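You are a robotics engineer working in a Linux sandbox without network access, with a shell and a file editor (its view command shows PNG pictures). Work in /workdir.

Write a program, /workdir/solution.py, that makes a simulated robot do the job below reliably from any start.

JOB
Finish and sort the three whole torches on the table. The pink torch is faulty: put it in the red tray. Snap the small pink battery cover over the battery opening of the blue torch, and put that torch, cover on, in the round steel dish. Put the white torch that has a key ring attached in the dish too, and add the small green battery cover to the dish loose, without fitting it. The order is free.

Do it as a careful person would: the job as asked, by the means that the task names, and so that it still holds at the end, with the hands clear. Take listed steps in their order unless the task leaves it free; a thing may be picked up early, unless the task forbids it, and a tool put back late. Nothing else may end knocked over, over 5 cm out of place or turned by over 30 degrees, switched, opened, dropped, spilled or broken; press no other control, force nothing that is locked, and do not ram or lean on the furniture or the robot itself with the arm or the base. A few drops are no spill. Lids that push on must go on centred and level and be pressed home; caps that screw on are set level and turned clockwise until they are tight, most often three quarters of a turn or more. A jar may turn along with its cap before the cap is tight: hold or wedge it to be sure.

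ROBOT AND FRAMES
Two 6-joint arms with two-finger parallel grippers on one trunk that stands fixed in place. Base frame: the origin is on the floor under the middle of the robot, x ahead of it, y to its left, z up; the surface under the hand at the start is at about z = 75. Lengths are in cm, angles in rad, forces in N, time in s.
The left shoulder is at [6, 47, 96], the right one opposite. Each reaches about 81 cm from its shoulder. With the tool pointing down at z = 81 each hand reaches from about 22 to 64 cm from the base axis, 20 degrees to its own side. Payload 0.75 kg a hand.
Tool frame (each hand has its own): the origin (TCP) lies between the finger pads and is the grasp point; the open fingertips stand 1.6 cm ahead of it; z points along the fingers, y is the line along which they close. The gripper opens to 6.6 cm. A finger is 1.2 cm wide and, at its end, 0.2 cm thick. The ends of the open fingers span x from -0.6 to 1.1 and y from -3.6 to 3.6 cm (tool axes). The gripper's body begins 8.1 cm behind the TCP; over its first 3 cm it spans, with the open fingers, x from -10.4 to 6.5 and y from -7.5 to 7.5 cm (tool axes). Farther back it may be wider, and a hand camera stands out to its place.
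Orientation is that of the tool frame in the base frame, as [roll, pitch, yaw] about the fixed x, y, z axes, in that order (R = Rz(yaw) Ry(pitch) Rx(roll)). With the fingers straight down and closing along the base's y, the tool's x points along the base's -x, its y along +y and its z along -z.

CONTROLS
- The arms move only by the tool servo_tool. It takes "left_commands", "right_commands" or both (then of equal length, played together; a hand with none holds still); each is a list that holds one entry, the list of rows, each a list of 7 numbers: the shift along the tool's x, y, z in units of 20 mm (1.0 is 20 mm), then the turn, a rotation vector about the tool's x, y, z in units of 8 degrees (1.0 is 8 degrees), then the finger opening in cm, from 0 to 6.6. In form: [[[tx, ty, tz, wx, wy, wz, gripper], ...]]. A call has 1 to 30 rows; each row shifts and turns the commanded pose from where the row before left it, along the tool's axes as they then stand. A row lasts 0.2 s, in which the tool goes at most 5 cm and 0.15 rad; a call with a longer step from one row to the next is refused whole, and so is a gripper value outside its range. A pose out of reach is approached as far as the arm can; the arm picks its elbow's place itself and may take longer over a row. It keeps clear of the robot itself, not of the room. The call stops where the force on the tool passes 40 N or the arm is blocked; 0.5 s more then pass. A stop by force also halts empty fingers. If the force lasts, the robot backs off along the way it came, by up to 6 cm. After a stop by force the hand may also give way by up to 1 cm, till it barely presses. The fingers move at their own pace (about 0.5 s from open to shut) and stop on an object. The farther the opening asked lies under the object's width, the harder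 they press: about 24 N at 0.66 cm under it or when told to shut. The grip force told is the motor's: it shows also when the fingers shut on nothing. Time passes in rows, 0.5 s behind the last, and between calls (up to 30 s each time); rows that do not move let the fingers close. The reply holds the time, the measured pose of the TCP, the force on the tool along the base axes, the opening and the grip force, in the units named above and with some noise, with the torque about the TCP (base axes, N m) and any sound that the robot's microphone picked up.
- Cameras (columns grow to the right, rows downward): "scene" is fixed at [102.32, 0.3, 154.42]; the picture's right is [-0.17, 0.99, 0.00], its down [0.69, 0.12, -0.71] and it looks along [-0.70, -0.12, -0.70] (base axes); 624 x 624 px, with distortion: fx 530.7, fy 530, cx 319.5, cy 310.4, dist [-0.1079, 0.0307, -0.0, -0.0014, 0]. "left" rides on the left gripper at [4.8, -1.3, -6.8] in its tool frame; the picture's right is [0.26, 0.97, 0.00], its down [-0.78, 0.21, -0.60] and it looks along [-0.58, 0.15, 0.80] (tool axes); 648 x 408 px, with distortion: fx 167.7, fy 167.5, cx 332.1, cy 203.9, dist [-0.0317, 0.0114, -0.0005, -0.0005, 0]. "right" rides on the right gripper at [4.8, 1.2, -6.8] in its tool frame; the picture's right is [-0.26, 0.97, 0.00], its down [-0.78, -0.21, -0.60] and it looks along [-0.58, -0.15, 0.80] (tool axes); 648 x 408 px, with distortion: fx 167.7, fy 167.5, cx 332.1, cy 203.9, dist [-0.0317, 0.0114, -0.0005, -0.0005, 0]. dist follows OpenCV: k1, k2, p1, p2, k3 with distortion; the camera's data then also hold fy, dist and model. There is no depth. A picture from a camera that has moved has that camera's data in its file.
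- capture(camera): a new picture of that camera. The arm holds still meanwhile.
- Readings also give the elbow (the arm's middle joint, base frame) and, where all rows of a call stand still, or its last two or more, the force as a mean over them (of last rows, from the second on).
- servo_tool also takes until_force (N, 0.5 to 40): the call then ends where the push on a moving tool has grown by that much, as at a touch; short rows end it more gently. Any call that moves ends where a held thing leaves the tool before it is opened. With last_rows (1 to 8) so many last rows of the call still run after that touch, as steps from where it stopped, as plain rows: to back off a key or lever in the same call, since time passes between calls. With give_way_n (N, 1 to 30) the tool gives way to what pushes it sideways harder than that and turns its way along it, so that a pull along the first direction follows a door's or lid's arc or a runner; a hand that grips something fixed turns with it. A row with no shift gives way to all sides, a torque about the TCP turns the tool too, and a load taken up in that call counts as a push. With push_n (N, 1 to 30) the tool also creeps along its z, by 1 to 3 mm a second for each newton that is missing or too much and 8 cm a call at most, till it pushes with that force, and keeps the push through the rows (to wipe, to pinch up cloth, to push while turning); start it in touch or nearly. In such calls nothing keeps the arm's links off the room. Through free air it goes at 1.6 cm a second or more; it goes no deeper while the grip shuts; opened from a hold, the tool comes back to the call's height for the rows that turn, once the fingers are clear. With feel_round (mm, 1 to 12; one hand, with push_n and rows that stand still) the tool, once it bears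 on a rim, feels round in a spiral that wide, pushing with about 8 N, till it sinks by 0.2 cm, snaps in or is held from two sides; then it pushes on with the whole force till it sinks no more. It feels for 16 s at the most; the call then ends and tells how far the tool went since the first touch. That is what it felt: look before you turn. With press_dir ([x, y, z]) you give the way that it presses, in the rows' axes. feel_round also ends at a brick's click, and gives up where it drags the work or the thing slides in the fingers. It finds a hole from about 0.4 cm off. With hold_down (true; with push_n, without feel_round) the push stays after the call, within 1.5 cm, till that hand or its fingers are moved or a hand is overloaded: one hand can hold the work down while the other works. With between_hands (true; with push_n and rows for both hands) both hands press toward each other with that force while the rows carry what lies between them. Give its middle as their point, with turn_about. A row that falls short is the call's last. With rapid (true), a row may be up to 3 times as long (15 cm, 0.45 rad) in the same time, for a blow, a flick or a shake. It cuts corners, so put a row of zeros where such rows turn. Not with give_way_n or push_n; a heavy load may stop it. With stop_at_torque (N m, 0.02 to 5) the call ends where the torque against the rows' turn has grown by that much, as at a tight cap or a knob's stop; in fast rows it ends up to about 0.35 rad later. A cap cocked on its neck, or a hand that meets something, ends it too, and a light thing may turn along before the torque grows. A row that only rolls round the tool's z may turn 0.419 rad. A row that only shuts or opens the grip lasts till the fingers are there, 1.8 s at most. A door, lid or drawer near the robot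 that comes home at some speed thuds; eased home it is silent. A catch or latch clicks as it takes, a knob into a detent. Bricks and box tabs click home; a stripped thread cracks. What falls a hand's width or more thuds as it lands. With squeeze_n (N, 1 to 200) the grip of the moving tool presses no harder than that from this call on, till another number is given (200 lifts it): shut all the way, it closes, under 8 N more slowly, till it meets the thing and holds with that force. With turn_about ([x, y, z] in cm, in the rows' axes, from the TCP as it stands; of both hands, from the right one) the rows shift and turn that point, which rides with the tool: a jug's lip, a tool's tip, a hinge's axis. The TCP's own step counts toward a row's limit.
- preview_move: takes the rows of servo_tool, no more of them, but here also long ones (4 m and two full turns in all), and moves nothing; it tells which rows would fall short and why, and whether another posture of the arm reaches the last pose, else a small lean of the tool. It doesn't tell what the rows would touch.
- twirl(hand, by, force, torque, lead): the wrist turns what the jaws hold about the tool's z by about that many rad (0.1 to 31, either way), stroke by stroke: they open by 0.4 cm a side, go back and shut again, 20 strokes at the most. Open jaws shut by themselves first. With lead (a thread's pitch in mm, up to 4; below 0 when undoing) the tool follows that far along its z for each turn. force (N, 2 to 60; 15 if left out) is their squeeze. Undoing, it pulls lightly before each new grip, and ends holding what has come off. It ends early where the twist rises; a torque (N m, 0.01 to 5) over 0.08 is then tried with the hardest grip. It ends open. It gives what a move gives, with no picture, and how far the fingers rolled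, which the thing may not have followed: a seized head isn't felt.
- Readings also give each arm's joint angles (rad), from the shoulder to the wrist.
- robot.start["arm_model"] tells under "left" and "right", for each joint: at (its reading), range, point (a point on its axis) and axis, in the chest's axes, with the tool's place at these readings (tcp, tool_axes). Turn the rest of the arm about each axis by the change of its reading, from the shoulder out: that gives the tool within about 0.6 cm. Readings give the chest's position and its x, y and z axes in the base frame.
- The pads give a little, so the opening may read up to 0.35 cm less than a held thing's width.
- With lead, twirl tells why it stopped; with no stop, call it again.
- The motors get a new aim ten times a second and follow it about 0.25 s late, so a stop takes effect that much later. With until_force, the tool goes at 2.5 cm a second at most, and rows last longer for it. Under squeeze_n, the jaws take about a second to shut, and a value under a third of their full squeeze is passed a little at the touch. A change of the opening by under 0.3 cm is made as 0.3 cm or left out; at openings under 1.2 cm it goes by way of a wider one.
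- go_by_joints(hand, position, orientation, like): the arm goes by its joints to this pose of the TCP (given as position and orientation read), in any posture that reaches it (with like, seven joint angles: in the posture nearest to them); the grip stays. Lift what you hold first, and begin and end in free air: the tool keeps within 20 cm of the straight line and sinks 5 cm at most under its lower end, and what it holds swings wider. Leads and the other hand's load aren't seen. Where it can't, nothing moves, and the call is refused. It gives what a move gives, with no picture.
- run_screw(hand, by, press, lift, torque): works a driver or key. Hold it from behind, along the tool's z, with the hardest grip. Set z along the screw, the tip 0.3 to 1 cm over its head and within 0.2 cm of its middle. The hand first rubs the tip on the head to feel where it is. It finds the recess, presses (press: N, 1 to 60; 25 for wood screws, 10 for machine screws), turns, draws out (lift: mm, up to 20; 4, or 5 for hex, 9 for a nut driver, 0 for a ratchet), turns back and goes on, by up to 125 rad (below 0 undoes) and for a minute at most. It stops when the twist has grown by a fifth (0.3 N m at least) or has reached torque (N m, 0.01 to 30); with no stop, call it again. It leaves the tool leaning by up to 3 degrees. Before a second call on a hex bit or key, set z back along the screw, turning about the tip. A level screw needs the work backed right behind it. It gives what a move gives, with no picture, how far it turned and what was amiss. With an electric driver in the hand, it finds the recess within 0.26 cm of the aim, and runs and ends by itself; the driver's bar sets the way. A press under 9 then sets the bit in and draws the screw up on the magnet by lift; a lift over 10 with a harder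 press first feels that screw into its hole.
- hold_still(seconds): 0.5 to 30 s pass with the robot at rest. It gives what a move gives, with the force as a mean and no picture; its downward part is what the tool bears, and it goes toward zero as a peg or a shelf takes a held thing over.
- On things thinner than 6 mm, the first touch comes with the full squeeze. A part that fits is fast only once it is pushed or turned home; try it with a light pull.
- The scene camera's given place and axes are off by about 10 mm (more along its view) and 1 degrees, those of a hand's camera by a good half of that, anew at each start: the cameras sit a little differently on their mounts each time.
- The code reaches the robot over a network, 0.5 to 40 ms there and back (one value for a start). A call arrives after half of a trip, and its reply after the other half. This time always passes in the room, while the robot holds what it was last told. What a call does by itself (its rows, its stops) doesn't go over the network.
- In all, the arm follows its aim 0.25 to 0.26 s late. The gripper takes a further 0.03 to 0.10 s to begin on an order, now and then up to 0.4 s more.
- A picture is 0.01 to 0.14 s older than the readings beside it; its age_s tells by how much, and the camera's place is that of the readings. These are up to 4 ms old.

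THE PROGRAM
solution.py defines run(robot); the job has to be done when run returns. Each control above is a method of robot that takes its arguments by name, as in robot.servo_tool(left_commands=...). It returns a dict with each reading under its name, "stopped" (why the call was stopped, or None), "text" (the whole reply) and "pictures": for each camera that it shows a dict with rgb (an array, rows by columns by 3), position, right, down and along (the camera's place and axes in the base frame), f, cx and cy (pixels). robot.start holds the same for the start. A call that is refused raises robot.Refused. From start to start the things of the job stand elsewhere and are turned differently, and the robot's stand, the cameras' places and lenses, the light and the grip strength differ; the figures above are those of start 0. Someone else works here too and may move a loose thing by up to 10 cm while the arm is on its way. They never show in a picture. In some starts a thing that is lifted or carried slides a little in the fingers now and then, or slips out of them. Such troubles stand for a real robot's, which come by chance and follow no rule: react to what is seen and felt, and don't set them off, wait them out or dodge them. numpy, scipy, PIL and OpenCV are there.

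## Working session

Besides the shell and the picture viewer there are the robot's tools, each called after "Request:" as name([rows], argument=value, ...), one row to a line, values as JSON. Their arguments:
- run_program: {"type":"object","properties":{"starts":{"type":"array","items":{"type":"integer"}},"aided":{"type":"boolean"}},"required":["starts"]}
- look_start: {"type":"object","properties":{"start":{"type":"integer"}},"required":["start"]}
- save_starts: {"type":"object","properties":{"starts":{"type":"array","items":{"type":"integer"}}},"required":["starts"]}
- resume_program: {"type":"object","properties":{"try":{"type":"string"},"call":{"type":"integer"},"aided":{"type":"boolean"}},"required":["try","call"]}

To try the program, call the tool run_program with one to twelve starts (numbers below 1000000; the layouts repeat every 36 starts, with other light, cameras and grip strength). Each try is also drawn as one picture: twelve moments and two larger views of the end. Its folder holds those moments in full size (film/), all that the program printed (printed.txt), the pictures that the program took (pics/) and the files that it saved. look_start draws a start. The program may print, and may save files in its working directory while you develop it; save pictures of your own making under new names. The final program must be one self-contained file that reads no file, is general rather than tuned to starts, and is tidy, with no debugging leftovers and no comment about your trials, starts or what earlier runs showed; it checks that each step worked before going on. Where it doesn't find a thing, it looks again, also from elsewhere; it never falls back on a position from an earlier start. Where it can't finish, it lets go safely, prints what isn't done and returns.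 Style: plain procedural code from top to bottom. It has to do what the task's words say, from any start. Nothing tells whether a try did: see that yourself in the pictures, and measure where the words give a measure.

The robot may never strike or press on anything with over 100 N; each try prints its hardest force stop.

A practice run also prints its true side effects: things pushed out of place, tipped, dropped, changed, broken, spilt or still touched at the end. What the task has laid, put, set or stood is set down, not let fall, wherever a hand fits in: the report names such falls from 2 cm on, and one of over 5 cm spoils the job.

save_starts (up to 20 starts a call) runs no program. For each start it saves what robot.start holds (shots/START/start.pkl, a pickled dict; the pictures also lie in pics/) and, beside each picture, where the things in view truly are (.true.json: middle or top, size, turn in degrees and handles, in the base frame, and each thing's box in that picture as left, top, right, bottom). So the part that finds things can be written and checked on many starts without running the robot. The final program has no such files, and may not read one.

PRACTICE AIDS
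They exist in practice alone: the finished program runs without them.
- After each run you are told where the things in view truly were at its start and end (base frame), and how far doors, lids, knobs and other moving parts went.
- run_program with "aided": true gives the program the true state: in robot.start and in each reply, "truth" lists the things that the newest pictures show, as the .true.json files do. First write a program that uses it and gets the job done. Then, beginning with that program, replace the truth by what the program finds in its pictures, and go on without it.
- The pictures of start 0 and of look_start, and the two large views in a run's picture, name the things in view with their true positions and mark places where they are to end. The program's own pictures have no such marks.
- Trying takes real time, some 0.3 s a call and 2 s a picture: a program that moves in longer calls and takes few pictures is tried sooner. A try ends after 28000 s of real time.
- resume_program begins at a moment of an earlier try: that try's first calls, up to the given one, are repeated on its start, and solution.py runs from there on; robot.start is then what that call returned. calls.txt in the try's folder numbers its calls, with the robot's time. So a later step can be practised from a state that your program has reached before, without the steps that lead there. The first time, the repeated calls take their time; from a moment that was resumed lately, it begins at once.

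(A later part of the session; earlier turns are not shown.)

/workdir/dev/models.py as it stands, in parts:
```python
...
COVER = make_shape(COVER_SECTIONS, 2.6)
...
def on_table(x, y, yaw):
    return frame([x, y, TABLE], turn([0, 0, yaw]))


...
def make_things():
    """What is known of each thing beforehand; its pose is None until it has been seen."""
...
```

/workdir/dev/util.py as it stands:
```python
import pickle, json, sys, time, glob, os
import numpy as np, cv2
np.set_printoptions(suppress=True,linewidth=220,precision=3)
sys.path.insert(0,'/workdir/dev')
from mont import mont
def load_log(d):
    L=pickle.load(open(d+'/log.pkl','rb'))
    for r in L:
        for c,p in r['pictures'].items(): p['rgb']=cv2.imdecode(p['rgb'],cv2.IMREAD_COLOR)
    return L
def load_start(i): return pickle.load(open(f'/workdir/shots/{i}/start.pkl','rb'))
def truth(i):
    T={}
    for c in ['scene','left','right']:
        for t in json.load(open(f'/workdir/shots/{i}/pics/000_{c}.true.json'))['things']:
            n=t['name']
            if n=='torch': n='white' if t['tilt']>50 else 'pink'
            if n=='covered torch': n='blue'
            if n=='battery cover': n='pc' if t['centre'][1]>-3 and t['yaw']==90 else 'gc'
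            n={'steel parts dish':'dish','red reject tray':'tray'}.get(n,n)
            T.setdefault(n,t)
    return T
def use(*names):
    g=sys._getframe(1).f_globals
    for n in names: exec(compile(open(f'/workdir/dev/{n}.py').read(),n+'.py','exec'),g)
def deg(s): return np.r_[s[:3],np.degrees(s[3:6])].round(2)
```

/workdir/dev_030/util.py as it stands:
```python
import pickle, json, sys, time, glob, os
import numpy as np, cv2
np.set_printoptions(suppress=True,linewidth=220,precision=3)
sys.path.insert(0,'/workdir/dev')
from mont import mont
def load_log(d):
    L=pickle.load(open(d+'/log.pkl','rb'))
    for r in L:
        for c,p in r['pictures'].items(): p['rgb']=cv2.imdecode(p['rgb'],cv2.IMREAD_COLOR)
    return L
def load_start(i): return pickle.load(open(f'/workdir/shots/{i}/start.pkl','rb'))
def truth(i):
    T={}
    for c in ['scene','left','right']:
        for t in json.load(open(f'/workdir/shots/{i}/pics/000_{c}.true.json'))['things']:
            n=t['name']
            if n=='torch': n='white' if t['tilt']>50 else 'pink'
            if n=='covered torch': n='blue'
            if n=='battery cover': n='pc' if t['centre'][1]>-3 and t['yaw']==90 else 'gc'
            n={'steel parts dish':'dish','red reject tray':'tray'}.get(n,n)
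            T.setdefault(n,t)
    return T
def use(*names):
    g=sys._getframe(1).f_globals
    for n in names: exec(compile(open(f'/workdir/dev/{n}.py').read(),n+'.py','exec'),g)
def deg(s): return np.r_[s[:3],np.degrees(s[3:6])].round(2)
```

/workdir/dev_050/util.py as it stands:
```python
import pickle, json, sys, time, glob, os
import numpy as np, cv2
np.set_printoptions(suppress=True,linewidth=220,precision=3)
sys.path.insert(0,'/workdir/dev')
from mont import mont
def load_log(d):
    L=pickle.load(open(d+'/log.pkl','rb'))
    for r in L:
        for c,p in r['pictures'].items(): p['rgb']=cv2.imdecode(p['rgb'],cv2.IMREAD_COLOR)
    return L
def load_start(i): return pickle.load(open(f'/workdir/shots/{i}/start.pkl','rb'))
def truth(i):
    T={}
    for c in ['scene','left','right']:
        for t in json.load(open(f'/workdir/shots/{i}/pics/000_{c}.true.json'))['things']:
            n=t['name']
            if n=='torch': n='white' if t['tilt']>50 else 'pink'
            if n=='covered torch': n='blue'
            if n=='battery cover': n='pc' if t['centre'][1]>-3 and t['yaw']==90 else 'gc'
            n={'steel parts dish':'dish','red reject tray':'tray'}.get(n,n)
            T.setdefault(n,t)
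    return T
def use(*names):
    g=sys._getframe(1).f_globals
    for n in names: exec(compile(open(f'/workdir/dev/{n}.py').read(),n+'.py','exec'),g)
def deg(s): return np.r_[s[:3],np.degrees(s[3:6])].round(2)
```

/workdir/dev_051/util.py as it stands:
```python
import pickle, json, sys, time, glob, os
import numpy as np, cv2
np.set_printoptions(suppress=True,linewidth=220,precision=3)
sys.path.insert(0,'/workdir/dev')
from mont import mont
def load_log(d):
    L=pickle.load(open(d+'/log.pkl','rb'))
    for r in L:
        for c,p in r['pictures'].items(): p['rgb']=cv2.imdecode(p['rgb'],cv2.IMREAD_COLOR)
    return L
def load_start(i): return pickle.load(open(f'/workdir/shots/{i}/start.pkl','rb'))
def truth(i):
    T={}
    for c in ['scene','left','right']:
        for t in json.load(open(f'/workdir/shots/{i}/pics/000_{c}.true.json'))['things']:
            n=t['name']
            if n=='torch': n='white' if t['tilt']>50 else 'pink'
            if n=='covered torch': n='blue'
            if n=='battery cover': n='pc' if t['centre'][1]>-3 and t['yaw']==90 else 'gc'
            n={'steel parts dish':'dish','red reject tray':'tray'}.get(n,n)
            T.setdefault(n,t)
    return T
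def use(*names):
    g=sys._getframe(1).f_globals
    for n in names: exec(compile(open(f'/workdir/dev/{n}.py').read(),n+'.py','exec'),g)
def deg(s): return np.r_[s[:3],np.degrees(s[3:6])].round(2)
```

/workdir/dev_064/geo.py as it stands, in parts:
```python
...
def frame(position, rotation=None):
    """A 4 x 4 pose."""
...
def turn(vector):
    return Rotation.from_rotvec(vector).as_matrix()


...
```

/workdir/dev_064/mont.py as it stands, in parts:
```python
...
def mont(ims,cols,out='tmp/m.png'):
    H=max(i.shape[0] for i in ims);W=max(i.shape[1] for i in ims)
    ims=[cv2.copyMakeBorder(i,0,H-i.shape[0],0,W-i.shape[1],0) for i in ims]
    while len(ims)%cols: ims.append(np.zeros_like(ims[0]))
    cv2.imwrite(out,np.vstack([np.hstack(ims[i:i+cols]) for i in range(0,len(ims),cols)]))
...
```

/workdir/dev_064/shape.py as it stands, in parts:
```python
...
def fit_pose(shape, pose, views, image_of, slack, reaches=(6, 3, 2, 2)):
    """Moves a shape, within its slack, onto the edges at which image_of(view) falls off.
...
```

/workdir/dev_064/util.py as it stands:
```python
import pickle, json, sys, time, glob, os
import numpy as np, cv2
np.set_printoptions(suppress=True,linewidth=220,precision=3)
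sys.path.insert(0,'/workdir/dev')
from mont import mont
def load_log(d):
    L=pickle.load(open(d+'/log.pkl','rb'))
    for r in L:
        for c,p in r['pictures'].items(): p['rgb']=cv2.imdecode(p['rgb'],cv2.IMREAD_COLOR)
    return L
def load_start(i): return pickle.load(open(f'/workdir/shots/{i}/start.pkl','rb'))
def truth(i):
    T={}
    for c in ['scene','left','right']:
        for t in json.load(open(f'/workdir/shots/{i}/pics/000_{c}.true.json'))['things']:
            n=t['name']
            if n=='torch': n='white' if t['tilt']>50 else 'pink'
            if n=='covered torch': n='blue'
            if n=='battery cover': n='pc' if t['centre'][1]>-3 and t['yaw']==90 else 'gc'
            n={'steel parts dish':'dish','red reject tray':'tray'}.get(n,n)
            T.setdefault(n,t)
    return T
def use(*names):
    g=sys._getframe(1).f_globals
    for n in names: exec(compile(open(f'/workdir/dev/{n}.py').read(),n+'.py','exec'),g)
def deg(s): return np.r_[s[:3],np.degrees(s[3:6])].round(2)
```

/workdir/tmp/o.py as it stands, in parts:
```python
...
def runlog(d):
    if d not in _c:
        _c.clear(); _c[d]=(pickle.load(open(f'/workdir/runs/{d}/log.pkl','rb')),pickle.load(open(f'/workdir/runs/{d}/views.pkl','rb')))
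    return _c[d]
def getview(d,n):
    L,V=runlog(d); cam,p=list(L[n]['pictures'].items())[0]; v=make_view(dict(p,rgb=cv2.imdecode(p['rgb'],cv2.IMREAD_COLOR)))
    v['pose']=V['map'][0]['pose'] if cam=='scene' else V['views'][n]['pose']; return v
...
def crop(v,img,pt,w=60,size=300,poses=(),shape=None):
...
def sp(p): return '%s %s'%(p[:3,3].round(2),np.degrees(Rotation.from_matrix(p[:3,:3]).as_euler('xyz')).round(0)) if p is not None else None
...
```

```bash
cd /workdir; cat dev/reg.py dev/fing.py dev/spy.py dev/flip.py dev/hg.py; cat tmp/t.sh tmp/o.py tmp/v.py
```

```text
# ---------------------------------------------------------------- locating cameras by the table's print

def print_of(view):
    """The warm print of the table against its cool ground; glare and grey things cancel out."""
    if "print" not in view:
        rgb = view["rgb"].astype(np.float32)
        view["print"] = cv2.GaussianBlur(np.clip(rgb[..., 0] - rgb[..., 2], -30, 110), (0, 0), 0.6)
    return view["print"]


def top_view(view, grid):
    """The print seen from straight above, and the size (cm) of a pixel there: infinite where unseen."""
    pixels = project(view, grid)
    cell = grid[1, 0, 0] - grid[0, 0, 0]
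    du, dv = np.gradient(pixels[..., 0], cell), np.gradient(pixels[..., 1], cell)
    area = np.abs(du[0] * dv[1] - du[1] * dv[0])
    spread = np.sqrt(du[0] ** 2 + du[1] ** 2 + dv[0] ** 2 + dv[1] ** 2)
    coarse = spread / np.maximum(area, 1e-6)
    image = sample(print_of(view), pixels)
    return image - cv2.GaussianBlur(image, (0, 0), 1.5 / cell), np.where(inside(view, pixels), coarse, np.inf)


def match_views(view, other, search):
    """Pixel pairs that show the same bit of table in both views, looked for within `search` cm."""
    height = min(view["pose"][2, 3], other["pose"][2, 3]) - TABLE
    cell = float(np.clip(height / 130, 0.08, 0.2))
    lower = view if view["pose"][2, 3] < other["pose"][2, 3] else other
    middle = lower["pose"][:2, 3] + 0.4 * height * lower["pose"][:2, 2]
    count = int(2 * min(2.0 * height, 45) / cell)
    grid = level_grid(middle - count * cell / 2, (count, count), cell, TABLE)
    image, coarse = top_view(view, grid)
    other_image, other_coarse = top_view(other, grid)
    half, reach = 16, int(search / cell) + 2
    window = np.ones((2 * half + 1, 2 * half + 1), np.uint8)
    usable = cv2.erode((np.maximum(coarse, other_coarse) < 0.6).astype(np.uint8), window)
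    here, there = [], []
    for i in range(half + reach, count - half - reach, 18):
        for j in range(half + reach, count - half - reach, 18):
            patch = image[i - half:i + half + 1, j - half:j + half + 1]
            if not usable[i, j] or patch.std() < 5:
                continue
            wide = half + reach
            score = cv2.matchTemplate(other_image[i - wide:i + wide + 1, j - wide:j + wide + 1], patch,
                                      cv2.TM_CCOEFF_NORMED)
            a, b = np.unravel_index(score.argmax(), score.shape)
            if score[a, b] < 0.65 or not (0 < a < 2 * reach and 0 < b < 2 * reach):
                continue
            peak = score[a - 1:a + 2, b - 1:b + 2].astype(float)
            mixed = (peak[0, 0] + peak[2, 2] - peak[0, 2] - peak[2, 0]) / 4
            bend = -np.array([[peak[0, 1] + peak[2, 1] - 2 * peak[1, 1], mixed],
                              [mixed, peak[1, 0] + peak[1, 2] - 2 * peak[1, 1]]])
            weak, strong = np.linalg.eigvalsh(bend)
            if weak < 0.1 * strong or weak <= 0:
                continue
            fine = np.linalg.solve(bend, [(peak[2, 1] - peak[0, 1]) / 2, (peak[1, 2] - peak[1, 0]) / 2])
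            here.append(grid[i, j])
            there.append(grid[i, j] + cell * np.array([a - reach + fine[0], b - reach + fine[1], 0]))
    if not here:
        return np.zeros((0, 2)), np.zeros((0, 2))
    return project(view, np.array(here)), project(other, np.array(there))


def transfer_errors(view, pose, other_pose, pixels, other_rays):
    """How far (px) table points seen by another camera land from their matches in the view."""
    return project(view, on_level(other_pose, other_rays, TABLE), pose) - pixels


def robust(errors, scale):
    """Errors rescaled so that their squares add up to a Cauchy loss."""
    size2 = (errors ** 2).sum(-1, keepdims=True) / scale ** 2 + 1e-9
    return (errors / scale * np.sqrt(np.log1p(size2) / size2)).ravel()


def locate(view, others, search):
    """Refines the view's pose against views already located; returns how many matches agree with it."""
    agreeing = 0
    for reach, scale in ((search, 3.0), (min(search, 1.0), 1.0), (0.3, 0.5)):
        pixels, points = [], []
        for other in others:
            here, there = match_views(view, other, reach)
            if len(here):
                pixels.append(here)
                points.append(on_level(other["pose"], rays(other, there), TABLE))
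        if sum(map(len, pixels)) < 10:
            return 0
        pixels, points = np.vstack(pixels), np.vstack(points)
        start, first = view["pose"], np.zeros(6)
        if reach > 1.0:
            found, spin, shift, _ = cv2.solvePnPRansac(points, pixels, view["lens"], view["dist"],
                                                       iterationsCount=1000, reprojectionError=3.0,
                                                       flags=cv2.SOLVEPNP_SQPNP)
            if found:
                first = gap(start, inv(frame(shift.ravel(), turn(spin.ravel()))))
            if np.linalg.norm(first[:3]) > 6 or np.linalg.norm(first[3:]) > 0.25:
                first = np.zeros(6)

        def misfit(step):
            errors = project(view, points, nudged(start, step)) - pixels
            return np.r_[robust(errors, scale), step[:3] / 2, step[3:] / 0.1]

        view["pose"] = nudged(start, least_squares(misfit, first, x_scale=[1, 1, 1, .05, .05, .05], method="lm").x)
        agreeing = int((np.linalg.norm(project(view, points) - pixels, axis=1) < 1.0).sum())
    return agreeing


def adjust(views, slack):
    """Refines all poses together, so that the table comes out level; slack holds each view's
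    likely distance from its given pose (cm and rad)."""
    pairs = []
    for i, view in enumerate(views):
        for j in range(i):
            here, there = match_views(view, views[j], 0.4)
            if len(here) >= 10:
                pairs.append((i, j, here, there, rays(view, here), rays(views[j], there)))
    for _ in range(8):
        normal, slope = np.zeros((6 * len(views),) * 2), np.zeros(6 * len(views))
        for i, view in enumerate(views):
            weight = np.repeat(slack[i], 3) ** -2.0
            normal[6 * i:6 * i + 6, 6 * i:6 * i + 6] += np.diag(weight)
            slope[6 * i:6 * i + 6] += weight * gap(view["given"], view["pose"])
        for i, j, here, there, rays_here, rays_there in pairs:
            def errors(step):
                one, two = nudged(views[i]["pose"], step[:6]), nudged(views[j]["pose"], step[6:])
                forth = transfer_errors(views[i], one, two, here, rays_there)
                back = transfer_errors(views[j], two, one, there, rays_here)
                return forth, back

            forth, back = errors(np.zeros(12))
            coarser = ((forth ** 2).sum(1) < (back ** 2).sum(1))[:, None]
            now = np.where(coarser, forth, back)
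            weight = np.repeat(1 / (0.3 ** 2 + (now ** 2).sum(1)), 2) / 4
            jacobian = np.array([(np.where(coarser, *errors(step)) - now).ravel() / 1e-5
                                 for step in np.eye(12) * 1e-5]).T
            index = np.r_[6 * i:6 * i + 6, 6 * j:6 * j + 6]
            normal[np.ix_(index, index)] += jacobian.T @ (weight[:, None] * jacobian)
            slope[index] += jacobian.T @ (weight * now.ravel())
        for view, step in zip(views, np.linalg.solve(normal, -slope).reshape(-1, 6)):
            view["pose"] = nudged(view["pose"], step)
    return pairs


# ---------------------------------------------------------------- where a hand camera sits on its gripper

# Outline of the finger on the tool's +y side with the jaws shut, as its camera sees it: up the outer
# edge to the tip, across the tip's end, and down the far edge of the pad (tool frame, cm).
FINGER_OUTLINE = np.array([[0.947, 1.365, -1.0], [0.507, 0.043, 1.6], [-0.507, 0.017, 1.6], [-2.12, 0.445, -3.0]])
TIP = 1.6               # the fingertips stand this far ahead of the tool's origin


def finger_edges(opening):
    """Points along both fingers' outlines, a second point a little further along each, and the finger's side."""
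    points, onward, sides = [], [], []
    for side in (-1, 1):
        corners = (FINGER_OUTLINE + [0, opening / 2, 0]) * [1, side, 1]
        for first, second, count in zip(corners, corners[1:], (16, 6, 16)):
            for part in np.linspace(0.22, 0.85, count):
                points.append(first + part * (second - first))
                onward.append(first + (part + 0.01) * (second - first))
                sides.append(side)
    return np.array(points), np.array(onward), np.array(sides)


def edge_normals(view, pose, edges):
    """Pixels of the finger edges, and the directions in the picture that lead off the fingers."""
    pixels = project(view, edges[0], pose)
    along = project(view, edges[1], pose) - pixels
    along /= np.linalg.norm(along, axis=1, keepdims=True)
    return pixels, np.c_[-along[:, 1], along[:, 0]] * edges[2][:, None]


def steepest_rise(image, pixels, normals, reach):
    """For each pixel, how far along its normal the image rises most steeply, and by how much per pixel."""
    offsets = np.arange(-reach - 2, reach + 2.01, 0.25)
    profiles = sample(image, pixels[:, None] + normals[:, None] * offsets[:, None])
    slopes = gaussian_filter1d(profiles, 3, axis=1, order=1, mode="nearest")[:, 7:-7] * 4
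    best, rows = slopes[:, 1:-1].argmax(1) + 1, np.arange(len(pixels))
    before, peak, after = (slopes[rows, best + shift] for shift in (-1, 0, 1))
    fine = np.clip((after - before) / np.maximum(2 * (2 * peak - before - after), 1e-6), -1, 1)
    return offsets[7:-7][best] + 0.25 * fine, peak


def fit_mount(shots, given):
    """The camera's pose in the tool frame from (view, opening) pairs that show the dark fingers against
    something lighter, and the share of their edges that it explains."""
    images = [view["rgb"].astype(np.float32).mean(2) for view, _ in shots]
    edges = [finger_edges(opening) for _, opening in shots]
    span = np.arange(-2.55, 2.56, 0.17)
    shifts = np.stack(np.meshgrid(span, span[6:-6], span), -1).reshape(-1, 3)
    contrast = np.zeros(len(shifts))
    for (view, _), image, edge in zip(shots, images, edges):
        normals = edge_normals(view, given, edge)[1][::2]
        pixels = project(view, edge[0][::2] - shifts[:, None], given)
        soft = cv2.GaussianBlur(np.clip(image, 40, 160), (0, 0), 2.5)
        contrast += (sample(soft, pixels + 3 * normals) - sample(soft, pixels - 3 * normals)).sum(1)
    mount = nudged(given, np.r_[shifts[contrast.argmax()], 0, 0, 0])
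    for reach in (6, 3, 2):
        found = []
        for (view, _), image, edge in zip(shots, images, edges):
            pixels, normals = edge_normals(view, mount, edge)
            offsets, strength = steepest_rise(image, pixels, normals, reach)
            found.append((view, edge[0], pixels + normals * offsets[:, None], normals, strength > 4))

        def misses(step):
            return np.concatenate([(((project(view, points, nudged(given, step)) - seen) * normals).sum(1)
                                    + step[6])[clear] for view, points, seen, normals, clear in found])

        step = least_squares(lambda step: np.r_[robust(misses(step)[:, None], 0.4), step[3:6] / 0.004, step[6] / 0.2],
                             np.r_[gap(given, mount), 0], x_scale=[1, 1, 1, .05, .05, .05, 5]).x
        mount = nudged(given, step)
    return mount, (np.abs(misses(step)) < 0.8).sum() / sum(len(edge[0]) for edge in edges)


# ---- development only
import pickle, time, os, traceback
np.set_printoptions(suppress=True,linewidth=220,precision=2)
LOG=[]; OUT=open('trace.txt','w'); QUIET=[0]
def fmt(a):
    if isinstance(a,tuple): return ' '.join(map(fmt,a))
    if isinstance(a,np.ndarray) and a.shape==(4,4): return '<%s %s>'%(a[:3,3],np.degrees(Rotation.from_matrix(a[:3,:3]).as_euler('xyz')).round(0))
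    if isinstance(a,np.ndarray) and a.shape==(6,): return str(np.r_[a[:3],np.degrees(a[3:]).round(1)])
    return str(a)
def trace(*a): print(len(LOG)-1,*map(fmt,a),file=OUT,flush=True)
def log(tag,r,**extra):
    d={k:v for k,v in r.items() if k not in('pictures',)}
    d['pictures']={c:{k:(cv2.imencode('.png',v)[1] if k=='rgb' else v) for k,v in p.items()} for c,p in r.get('pictures',{}).items()}
    d['tag']=tag; d.update(extra); LOG.append(d)
def unlog(d):
    r={k:v for k,v in d.items() if k not in('tag','args')}
    r['pictures']={c:{k:(cv2.imdecode(v,cv2.IMREAD_COLOR) if k=='rgb' else v) for k,v in p.items()} for c,p in d['pictures'].items()}
    return r
class Spy:
    def __init__(s,robot):
        s.robot=robot; s.start=robot.start; s.Refused=robot.Refused; s.old=[]
        if robot.start['clock']>0.5 and 'FRESH' not in globals():
            d,n=open('/workdir/dev/replay.txt').read().split(); s.old=pickle.load(open(f'/workdir/runs/{d}/log.pkl','rb'))[:int(n)+1]; s.start=unlog(s.old[0])
        log('start',s.start)
    def __getattr__(s,name):
        def f(**k):
            if len(LOG)<len(s.old):
                d=s.old[len(LOG)]; r=unlog(d)
                if d['tag']!=name or repr(d['args'])!=repr(k): trace('MISMATCH',name,d['tag'])
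                if d['tag']!=name: raise RuntimeError('replay')
            else: r=getattr(s.robot,name)(**k)
            log(name,r,args=k)
            ex=[l for l in r['text'].split('\n') if not l.startswith(('left_','right_','chest','clock','left joints','right joints','taken','stops so far'))]
            if ex: trace('!!',' | '.join(ex)[:200])
            if r.get('truth') and name=='capture' and k['camera']!='scene':
                p=np.array(r['pictures'][k['camera']]['position'][:2])
                t=[(t['name'][:3],*t['centre'],t['yaw'],t['tilt']) for t in r['truth'] if t['name'] in('covered torch','torch','battery cover') and np.linalg.norm(p-t['centre'][:2])<11]
                if t: trace('      T',t)
            return r
        return f
VIEWS={}; WORLD=[]
_look,_survey,_run=look,survey,run
def look(world,arm):
    v=_look(world,arm); VIEWS[len(LOG)-1]=dict(pose=v['pose'],mount=arm['mount'],located=v['located'],load=arm['load'] and arm['load']['pose']); return v
def survey(world):
    _survey(world); WORLD.append(world); trace('map',len(world['map']))
def run(robot):
    t=time.time()
    try: _run(Spy(robot))
    except Done:
        try: after(WORLD[0])
        except Exception: traceback.print_exc(); traceback.print_exc(file=OUT)
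    except Exception: traceback.print_exc(); traceback.print_exc(file=OUT)
    trace('real time',round(time.time()-t))
    pickle.dump(LOG,open('log.pkl','wb'))
    pickle.dump(dict(views=VIEWS,map=[{k:w[k] for k in('rgb','lens','dist','pose','given')} for w in WORLD[0]['map']] if WORLD else None),open('views.pkl','wb'))
class Done(Exception): pass
def save(world,name):
    rb=world['robot']; world['robot']=None
    for a in world['arms']: a['robot']=None
    w=dict(world,**{v:{k:world[v][k] for k in('rgb','lens','dist','pose','given','fixed')} for v in('view','first view')},things={k:dict({f:t[f] for f in('pose','misses','hollow up','origin','fumbles') if f in t},vessel=t['vessel'] and t['vessel']['name']) for k,t in world['things'].items()},arms=[dict(a,load=a['load'] and dict(a['load'],thing=a['load']['thing']['name'])) for a in world['arms']],map=[{k:w[k] for k in('rgb','lens','dist','pose','given')} for w in world['map']])
    pickle.dump(w,open(name+'.pkl','wb')); world['robot']=rb
    for a in world['arms']: a['robot']=rb
    trace('STATE',name) if not name.startswith('after') else None
def restore(robot,path):
    w=pickle.load(open('/workdir/runs/'+path+'.pkl','rb')); w['robot']=robot; T=make_things()
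    for k,t in T.items(): t.update(w['things'][k])
    w['things']=T
    for t in T.values(): t['vessel']=t['vessel'] and T[t['vessel']]
    for a in w['arms']:
        a['robot']=robot
        if a['load']: a['load']['thing']=T[a['load']['thing']]
    WORLD.append(w); return w
SKIP=()
def after(world): pass
import warnings; warnings.filterwarnings("ignore",message="Gimbal")
SKIP=('pink torch','green cover','white torch')
_ready=ready_cover; FL=[]
def ready_cover(world,placer):
    if not FL:
        FL.append(1); turn_over(world,world['things']['pink cover']); trace('FLIPPED')
    return _ready(world,placer)

_hollowness=hollowness
def hollowness(view,pose):
    if len(LOG)==AT+1: save(WORLD[0],'pregrip'); raise Done
    return _hollowness(view,pose)
def grip_test(world,arm,thing,style,depth,rel,squeeze):
    grip=make_grip(thing,thing['pose'],style); tool=thing['pose']@grip['tool']
    settle(arm,raised(tool,0.4),moves=2); trace('above',gap(tool_pose(arm),tool),arm['force'])
    move(arm,raised(tool,-depth)); trace('pressed',gap(tool_pose(arm),tool),arm['force'])
    if rel: relax(arm); trace('relaxed',gap(tool_pose(arm),tool),arm['force'])
    if squeeze:
        arm['robot'].servo_tool(**{arm['side']+'_commands':[[[0,0,0,0,0,0,0]]*8]},squeeze_n=squeeze)
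    take_hold(arm,thing,grip); trace('held',gap(tool_pose(arm),tool),arm['force'],LOG[-1][arm['side']+'_grasp_force'])
    home=tool_pose(arm)
    for k in range(10):
        move(arm,raised(home,7),raised(frame([6,8,0])@home,7),raised(home,7),raised(home,3))
        trace('trip',k,arm['opening'])
        if not still_holds(arm): return
def after(world):
    grip_test(world,world['arms'][0],world['things']['pink cover'],FROM_SQUARE_END[0],0.25,True,0)
AT=141
#!/bin/bash
# compact trace: t.sh RUN [from [to]]
awk -v a=${2:-0} -v b=${3:-9999} '$1>=a && $1<=b || $1!~/^[0-9]/' runs/$1/trace.txt | grep -v -E '^[0-9]+ +(T \[|down|near True \[[0-9, ]*\] (0.[6-9]|1)|load \[[0-9, ]*\] (0.[6-9]|1)|changed |stands|calibrate| ?at |press|cover (0.[5-9]|1.0)|sight [a-z]+( [a-z]+)?$)' | sed 's/(the readings.*//; s/; the commanded.*//' | cut -c1-${W:-130}
import sys,re,glob; sys.path.insert(0,'/workdir/dev')
from util import *
use('geo','kin','arm','reg','fing','shape','models','col','find','see','plan','act','job')
def trace(*a): pass
_c={}
def runlog(d):
    if d not in _c:
        _c.clear(); _c[d]=(pickle.load(open(f'/workdir/runs/{d}/log.pkl','rb')),pickle.load(open(f'/workdir/runs/{d}/views.pkl','rb')))
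    return _c[d]
def getview(d,n):
    L,V=runlog(d); cam,p=list(L[n]['pictures'].items())[0]; v=make_view(dict(p,rgb=cv2.imdecode(p['rgb'],cv2.IMREAD_COLOR)))
    v['pose']=V['map'][0]['pose'] if cam=='scene' else V['views'][n]['pose']; return v
def parse(l):
    x=list(map(float,re.findall(r'-?[\d.]+',l[l.index('<'):l.index('>')]))); return frame(x[:3],Rotation.from_euler('xyz',x[3:],degrees=True).as_matrix())
def crop(v,img,pt,w=60,size=300,poses=(),shape=None):
    c=project(v,np.array(pt,float)); s=size/w
    M=np.float32([[s,0,size/2-s*c[0]],[0,s,size/2-s*c[1]]])
    if img.ndim==2: img=cv2.cvtColor(np.uint8(np.clip(img,0,255)),cv2.COLOR_GRAY2BGR)
    else: img=np.ascontiguousarray(img[...,::-1])
    o=cv2.warpAffine(img,M,(size,size),flags=cv2.INTER_CUBIC)
    for q,col in zip(poses,((0,255,255),(0,0,255),(0,255,0))):
        for p in project(v,carry(q,outline(shape,q,v)[:,:3])): cv2.circle(o,tuple(np.int32(M@[*p,1])),1,col,-1)
    return o
def sp(p): return '%s %s'%(p[:3,3].round(2),np.degrees(Rotation.from_matrix(p[:3,:3]).as_euler('xyz')).round(0)) if p is not None else None
import warnings; warnings.filterwarnings("ignore",message="Gimbal")
import sys,glob; sys.path.insert(0,'/workdir/dev')
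from util import *
# usage: v.py rundir cols call[:x0,y0,w] ...   (call index as in trace)
d=glob.glob('runs/'+sys.argv[1]+'*')[0]; L=pickle.load(open(d+'/log.pkl','rb')); ims=[]
for a in sys.argv[3:]:
    n,*c=a.split(':'); r=L[int(n)]
    for cam,p in r['pictures'].items():
        i=cv2.imdecode(p['rgb'],cv2.IMREAD_COLOR)[...,::-1].copy()
        if c:
            x,y,w=map(int,c[0].split(',')); i=cv2.copyMakeBorder(i,400,400,400,400,0)[y+400-w//2:y+400+w//2,x+400-w//2:x+400+w//2]; i=cv2.resize(i,(420,420),interpolation=cv2.INTER_CUBIC)
        cv2.putText(i,f'{n} {cam}',(2,14),0,0.5,(0,255,255),1); ims.append(i)
mont(ims,int(sys.argv[2]))
```

```bash
cd /workdir; W=150 tmp/t.sh 065_start16 0 420
```

```text
26 map 7
27   sight dish 0.83 <[ 50.15 -19.18  75.  ] [ -1.   0. -13.]>
27   sight tray 0.85 <[29.02 29.63 75.  ] [ 0.  1. 36.]>
27   sight pink torch 0.79 <[46.95 17.85 76.5 ] [  0.   7. 155.]>
27   sight white torch 0.86 <[ 65.07 -22.89  76.2 ] [-98.   0. -69.]>
27   sight blue torch 0.78 <[29.25 -7.51 76.5 ] [ -0.   7. -96.]>
27   sight pink cover 0.93 <[35.16  9.94 75.  ] [-0. -1. 89.]> 0.55 [ 66.04 -44.34]
27   sight green cover 0.9 <[ 28.73 -15.98  75.  ] [ -0.  -1. 110.]>
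27 reach pink cover 12.4 0.1
30 confirm pink cover 0.93 [199] <[35.21  9.96 74.99] [ 0. -1. 90.]>
30 pick left pink cover (0, 0, 0, -0.2) 1.27
36  hollow 0.008
40  shut 1.15 1.27 [ 0.06 -0.   -0.08  0.    0.1   0.  ]
40 set down pink cover <[34.  2. 75.] [ 0.  0. 75.]>
51 reach pink cover 1.3 0.4
54 confirm pink cover 0.95 [150] <[34.07  1.9  74.99] [-0. -1. 74.]>
54 pick left pink cover (180, -40, 0, 0.8) 1.27
60  hollow 0.001
64  shut 1.15 1.27 [ 0.03  0.   -0.07 -0.   -0.2  -0.  ]
64 set down pink cover <[34.    2.   76.85] [180. -77.  45.]>
67  load [62, 67] 0.31 [ 0.06  0.02  0.08 -0.    0.4  -0.1 ]
71  load [13, 0] 0.36 [ 0.06  0.    0.07 -0.    0.4  -0.1 ]
76 FLIPPED
79   sight pink cover 0.92 <[35.    3.37 75.  ] [  -0.   -1. -129.]>
79 reach pink cover 0.3 0.3
82 confirm pink cover 0.83 [219] <[35.18  3.53 75.01] [   0.   -0. -130.]>
82 pick left pink cover (180, 0, 0, -0.2) 1.27
87  near True [119] 0.57 <[35.16  3.47 75.04] [   1.   -2. -130.]>
87  hollow 0.397
88 reach pink cover 100.0 0.3
90 confirm pink cover 0.85 [205] <[35.08  3.41 75.02] [-0.  1. 51.]>
90 pick left pink cover (0, 0, 0, -0.2) 1.27
96  hollow 0.389
100  shut 1.18 1.27 [ 0.07 -0.   -0.11  0.    0.1  -0.  ]
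100 set down pink cover <[34.  4. 75.] [ 0.  0. 60.]>
111 reach pink cover 1.3 0.3
114 confirm pink cover 0.89 [168] <[34.27  3.77 75.01] [  -0.   -1. -118.]>
114 pick left pink cover (0, 40, 0, -0.8) 1.27
120  hollow 0.238
123  shut 1.1 1.27 [ 0.    0.   -0.04 -0.   -0.   -0.  ]
123 set down pink cover <[36.    0.   76.85] [ 180.   77. -105.]>
125 lost pink cover 0.38
130   sight pink cover 0.92 <[39.48 -1.77 75.  ] [-1.  1. 19.]>
130 reach pink cover 0.4 0.4
133 confirm pink cover 0.8 [178] <[39.79 -1.48 75.01] [  -0.   -0. -164.]>
133 pick right pink cover (180, -12, 0, -0.2) 1.27
139  hollow 0.164
140 reach pink cover 4.3 0.4
142 confirm pink cover 0.92 [242] <[39.92 -1.42 75.  ] [ 0.  1. 17.]>
142 pick right pink cover (0, 40, 0, -0.8) 1.27
148  hollow 0.191
152  shut 0.35 1.27 [ 0.03  0.   -0.08 -0.   -0.2   0.  ]
157   sight pink cover 0.93 <[40.19 -1.95 75.  ] [-0.  1. 25.]>
157 reach pink cover 0.4 0.4
160 confirm pink cover 0.8 [173] <[40.53 -1.62 75.01] [  -0.   -0. -157.]>
160 pick right pink cover (180, -12, 0, -0.2) 1.27
166  hollow 0.162
167 reach pink cover 11.7 0.4
169 confirm pink cover 0.8 [172] <[40.53 -1.6  75.01] [  -0.   -0. -157.]>
169 pick right pink cover (180, -12, 0, -0.2) 1.27
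174  hollow 0.136
178  shut 1.18 1.27 [-0.14  0.   -0.11 -0.   -0.3  -0.  ]
178 set down pink cover <[ 38. -12.  75.] [  0.   0. 105.]>
179 !! stopped in row 21 (right hand): the held thing left the tool
179 lost pink cover 0.0
184   sight pink cover 0.91 <[ 41.64 -11.27  75.  ] [ -0.   1. -82.]>
184 reach pink cover 0.2 0.2
187 confirm pink cover 0.78 [189] <[ 41.85 -10.71  75.01] [  0.   1. -82.]>
187 pick right pink cover (0, 0, 0, -0.2) 1.27
193  hollow 0.216
194 reach pink cover 1.2 0.2
199 confirm pink cover 0.93 [192] <[ 41.82 -11.13  75.  ] [ -0.   1. -84.]>
199 pick left pink cover (0, 40, 0, -0.8) 1.27
205  hollow 0.248
209  shut 0.35 1.27 [-0.11  0.   -0.17 -0.   -0.3  -0.  ]
214   sight pink torch 0.81 <[48.58 22.   76.5 ] [  0.   7. 162.]>
214   sight blue torch 0.79 <[29.25 -7.5  76.5 ] [ -0.   7. -96.]>
214   sight pink cover 0.92 <[ 42.11 -12.18  75.  ] [ 0. -1. 94.]>
214 SORTED blue torch False False
214 reach pink cover 0.2 0.2
217 confirm pink cover 0.79 [183] <[ 42.26 -11.73  75.01] [-0. -1. 92.]>
217 pick right pink cover (180, 0, 0, -0.2) 1.27
223  hollow 0.263
224 reach pink cover 1.7 0.2
229 confirm pink cover 0.94 [194] <[ 42.27 -11.91  75.  ] [ -0.   1. -87.]>
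229 reach pink cover 0.2 0.2
234 confirm pink cover 0.81 [198] <[ 42.26 -11.74  75.01] [-0. -0. 92.]>
234 pick right pink cover (180, 0, 0, -0.2) 1.27
237  near True [172] 0.58 <[ 42.26 -11.7   75.02] [-0. -1. 93.]>
240  hollow 0.256
241 reach pink cover 1.7 0.2
246 confirm pink cover 0.95 [196] <[ 42.25 -11.91  75.  ] [ -0.   1. -86.]>
246 pick left pink cover (0, 40, 0, -0.8) 1.27
252  hollow 0.268
256  shut 1.05 1.27 [-0.1   0.   -0.15 -0.   -0.5  -0.  ]
256 set down pink cover <[34.    2.   76.85] [-180.   77. -135.]>
257 !! stopped in row 4 (left hand): the held thing left the tool
257 lost pink cover 0.05
262   sight pink cover 0.92 <[ 42.25 -12.22  75.  ] [  0.  -1. 107.]> 0.55 [ 66.04 -44.34]
262 reach pink cover 0.2 0.2
265 confirm pink cover 0.82 [200] <[ 42.42 -11.77  75.01] [ -0.  -1. 107.]>
265 pick right pink cover (180, 0, 0, -0.2) 1.27
271  hollow 0.257
272 reach pink cover 1.2 0.2
277 confirm pink cover 0.95 [193] <[ 42.4  -11.95  75.  ] [ -0.   1. -76.]>
277 pick left pink cover (0, 40, 0, -0.8) 1.27
283  hollow 0.254
286  shut 1.05 1.27 [-0.11 -0.   -0.12  0.   -0.3  -0.  ]
286 set down pink cover <[34.    2.   76.85] [-180.   77. -135.]>
287 !! stopped in row 4 (left hand): the held thing left the tool
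287 lost pink cover 0.0
292   sight pink cover 0.92 <[ 42.33 -12.34  75.  ] [ -1.   1. -63.]>
292 reach pink cover 0.2 0.2
295 confirm pink cover 0.76 [198] <[ 42.6  -12.03  75.01] [ -0.  -0. 116.]>
295 pick right pink cover (180, 0, 0, -0.2) 1.27
301  hollow 0.29
302 reach pink cover 1.1 0.2
307 confirm pink cover 0.93 [230] <[ 42.61 -12.21  75.  ] [ -0.   1. -66.]>
307 pick left pink cover (0, 40, 0, -0.8) 1.27
313  hollow 0.228
317  shut 0.38 1.27 [-0.03  0.   -0.08 -0.   -0.3  -0.  ]
322   sight blue torch 0.77 <[29.25 -7.5  76.5 ] [ -0.   7. -96.]>
322   sight pink cover 0.92 <[ 42.9  -12.88  75.  ] [ -1.   1. -79.]>
322 SORTED blue torch False False
322 reach pink cover 0.2 0.2
325 confirm pink cover 0.8 [180] <[ 43.06 -12.39  75.01] [  0.   1. -77.]>
325 pick right pink cover (0, 0, 0, -0.2) 1.27
331  hollow 0.215
332 reach pink cover 4.2 0.2
334 confirm pink cover 0.81 [176] <[ 43.12 -12.58  75.01] [ -0.  -1. 103.]>
334 pick right pink cover (180, 0, 0, -0.2) 1.27
340  hollow 0.227
344  shut 1.15 1.27 [ 0.    0.   -0.16  0.   -0.1  -0.  ]
344 set down pink cover <[40. -8. 75.] [  0.   0. 105.]>
356 reach pink cover 1.2 0.2
361 confirm pink cover 0.95 [172] <[40.09 -8.13 75.  ] [ -0.   1. -75.]>
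361 pick left pink cover (0, 40, 0, -0.8) 1.27
367  hollow 0.228
371  shut 1.05 1.27 [-0.1   0.   -0.11 -0.   -0.4  -0.  ]
371 set down pink cover <[34.    2.   76.85] [-180.   77. -135.]>
372 !! stopped in row 4 (left hand): the held thing left the tool
372 lost pink cover 0.0
377   sight pink cover 0.89 <[39.8 -8.5 75. ] [  1.   0. -68.]> 0.56 [ 66.04 -44.33]
377 reach pink cover 0.2 0.2
380 confirm pink cover 0.79 [164] <[40.04 -8.17 75.01] [ -0.  -0. 114.]>
380 pick right pink cover (180, 0, 0, -0.2) 1.27
386  hollow 0.368
387 reach pink cover 1.2 0.2
392 confirm pink cover 0.91 [200] <[40.04 -8.4  75.01] [ -0.  -2. -67.]>
392 reach pink cover 0.2 0.2
397 confirm pink cover 0.8 [168] <[39.98 -8.23 75.01] [ -0.  -0. 111.]>
397 pick right pink cover (180, 0, 0, -0.2) 1.27
403  hollow 0.27
404 reach pink cover 1.2 0.2
409 confirm pink cover 0.9 [201] <[40.03 -8.39 75.01] [ -0.  -2. -67.]>
409 reach pink cover 0.2 0.2
414 confirm pink cover 0.78 [170] <[39.97 -8.2  75.01] [ -0.  -0. 111.]>
414 pick right pink cover (180, 0, 0, -0.2) 1.27
420  hollow 0.358
```

```bash
cd /workdir; python tmp/v.py 065_start16 4 249:332,230,160 252:332,230,160 271:332,230,160 283:332,230,160 60:332,230,160 36:332,230,160 120:332,230,160 148:332,230,160
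```

```text
(no output)
```

View /workdir/tmp/m.png

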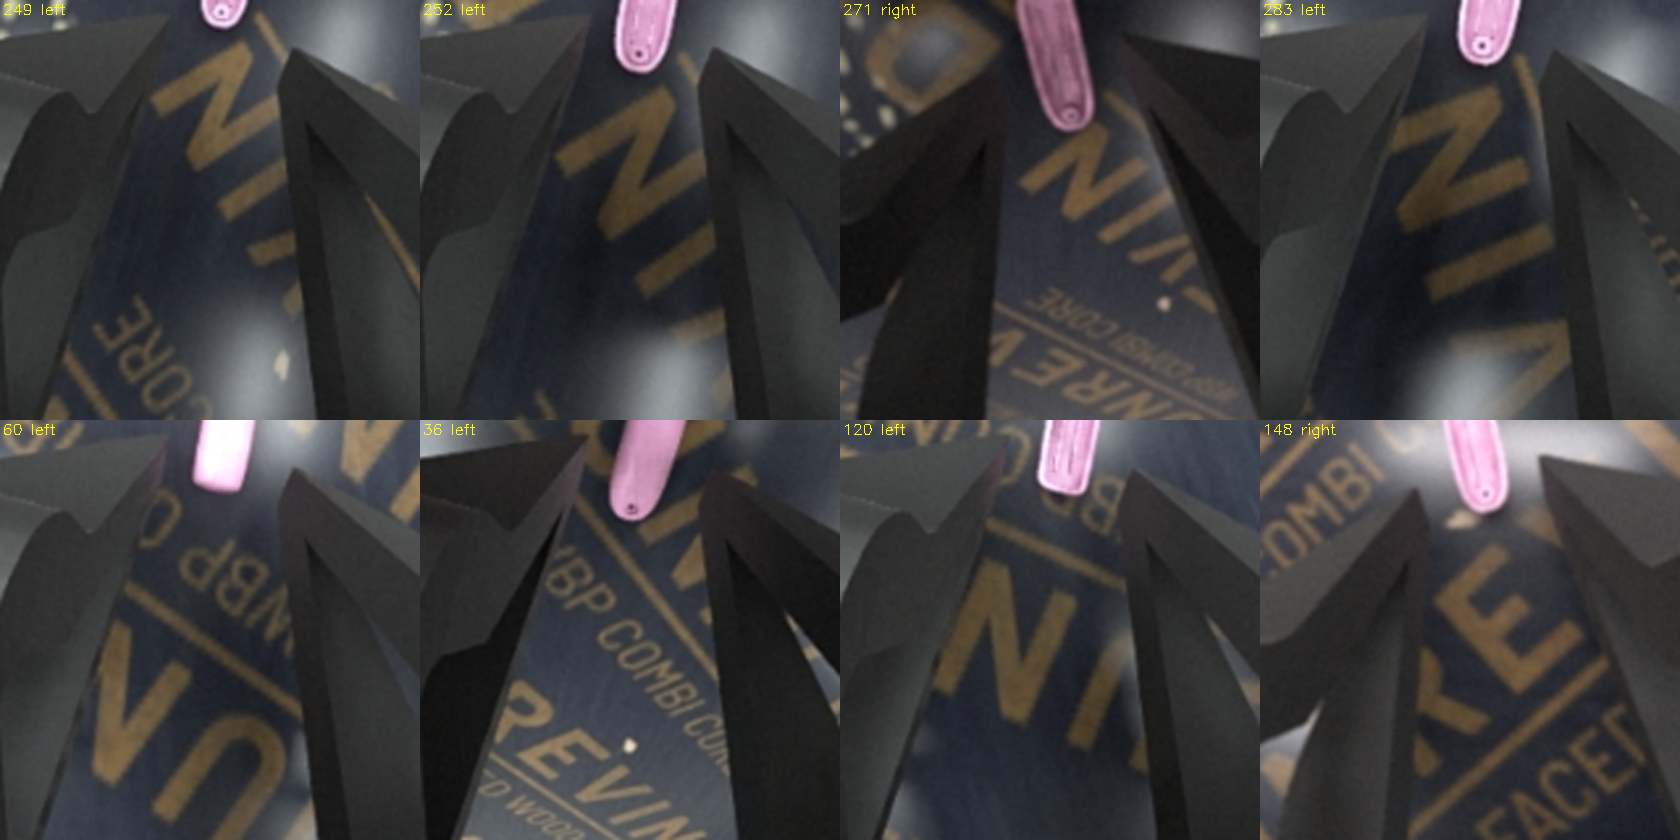

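```bash
cd /workdir; grep -n "^2[6-8][0-9] " runs/065_start16/trace.txt | grep -E "near|confirm" | cut -c1-120; cat > tmp/h1.py <<'E'
from o import *
d='065_start16'
T=make_things()['pink cover']
for calls,x,y,yaw in (((265,268,271,277,280,283),42.4,-11.9,-76),((295,298,301,307,310,313),42.6,-12.2,-66),((380,383,386,392),40.04,-8.4,-67),((217,220,223,229,234,237,240,246,249,252),42.25,-11.9,-87)):
    L,V=runlog(d)
    vs=[getview(d,c) for c in calls if c in V['views']]
    for rest in (np.eye(4),frame([0,0,0.38],turn([np.pi,0,0]))):
        p=on_table(x,y,np.radians(yaw))@rest
        for k in range(2): p,s=fit_pose(COVER,p,vs,bright_blue,[1,1,1,0.3,0.3,0.3],(5,3,2,2))
        print(len(vs),sp(p),round(s,2),[round(fit_pose(COVER,p,[v],bright_blue,[.01]*6,(2,))[1],2) for v in vs])
ims=[crop(v,v['rgb'],p[:3,3],80,400,[p],COVER) for v in vs[:8]]
mont(ims,4)
E
cd tmp && python h1.py
```

```text
152:265 confirm pink cover 0.82 [200] <[ 42.42 -11.77  75.01] [ -0.  -1. 107.]>
154:268  near True [188] 0.62 <[ 42.39 -11.74  75.02] [ -0.  -1. 106.]>
155:271  near True [129] 0.65 <[ 42.39 -11.72  75.04] [ -0.  -2. 106.]>
158:277 confirm pink cover 0.95 [193] <[ 42.4  -11.95  75.  ] [ -0.   1. -76.]>
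160:280  near True [157] 0.98 <[ 42.37 -11.92  75.02] [ -1.   1. -75.]>
161:283  near True [102] 0.8 <[ 42.35 -11.9   75.03] [ -1.   1. -75.]>
6 [ 42.37 -11.78  75.34] [ -4.   5. -75.] 0.96 [np.float64(1.0), np.float64(0.87), np.float64(1.0), np.float64(1.0), np.float64(1.0), np.float64(1.0)]
6 [ 42.38 -11.79  75.52] [177.   3. -75.] 0.98 [np.float64(1.0), np.float64(0.93), np.float64(1.0), np.float64(1.0), np.float64(1.0), np.float64(1.0)]
6 [ 42.54 -12.03  75.35] [ -4.   5. -65.] 1.0 [np.float64(0.96), np.float64(1.0), np.float64(0.99), np.float64(1.0), np.float64(1.0), np.float64(1.0)]
6 [ 42.55 -12.03  75.53] [177.   3. -65.] 1.0 [np.float64(1.0), np.float64(1.0), np.float64(1.0), np.float64(1.0), np.float64(1.0), np.float64(1.0)]
4 [39.99 -8.2  75.39] [  7.  -0. -67.] 1.0 [np.float64(1.0), np.float64(1.0), np.float64(1.0), np.float64(1.0)]
4 [39.96 -8.21 75.56] [-173.   -1.  -67.] 1.0 [np.float64(1.0), np.float64(1.0), np.float64(1.0), np.float64(1.0)]
10 [ 42.27 -11.72  75.35] [ -2.   5. -86.] 1.0 [np.float64(1.0), np.float64(1.0), np.float64(1.0), np.float64(1.0), np.float64(1.0), np.float64(1.0), np.float64(1.0), np.float64(1.0), np.float64(1.0), np.float64(1.0)]
10 [ 42.28 -11.73  75.53] [179.   3. -86.] 1.0 [np.float64(1.0), np.float64(1.0), np.float64(1.0), np.float64(1.0), np.float64(1.0), np.float64(1.0), np.float64(1.0), np.float64(1.0), np.float64(1.0), np.float64(1.0)]
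```

```bash
cd /workdir; ls shots | head -50 | tr '\n' ' '; python - <<'E'
import json,glob
f=sorted(glob.glob('shots/*/pics/*scene*.true.json')+glob.glob('shots/*/*scene*.true.json'))[0]
for t in json.load(open(f)) if isinstance(json.load(open(f)),list) else json.load(open(f))['things']:
    if 'cover' in t['name'] or 'torch' in t['name']: print(t)
E
```

```text
0 1 10 1000 1001 1002 1003 1004 1005 1006 1007 1008 1009 1010 1011 1012 1013 1014 1015 1016 1017 1018 1019 11 12 13 14 15 16 17 18 19 2 20 21 22 23 24 25 26 27 28 29 3 30 31 32 33 34 35 {'name': 'torch', 'centre': [47.0, 13.6, 76.5], 'size': [6.3, 2.6, 3.2], 'yaw': 27.0, 'tilt': 7, 'foot_top_z': [74.5, 78.5], 'box': [438, 402, 465, 439]}
{'name': 'covered torch', 'centre': [24.8, 6.5, 76.5], 'size': [6.3, 2.6, 3.2], 'yaw': -31.0, 'tilt': 7, 'foot_top_z': [74.5, 78.4], 'box': [400, 311, 425, 338]}
{'name': 'battery cover', 'centre': [21.7, -24.2, 75.2], 'size': [3.6, 1.3, 0.5], 'yaw': 134.0, 'tilt': 0, 'foot_top_z': [75.0, 75.5], 'box': [264, 296, 279, 305]}
{'name': 'torch', 'centre': [64.9, -22.9, 76.2], 'size': [6.3, 2.6, 3.2], 'yaw': -69.0, 'tilt': 100, 'foot_top_z': [74.5, 77.9], 'box': [196, 464, 263, 495]}
{'name': 'battery cover', 'centre': [35.0, 10.0, 75.2], 'size': [3.6, 1.3, 0.5], 'yaw': 90.0, 'tilt': 0, 'foot_top_z': [75.0, 75.5], 'box': [420, 366, 439, 373]}
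```

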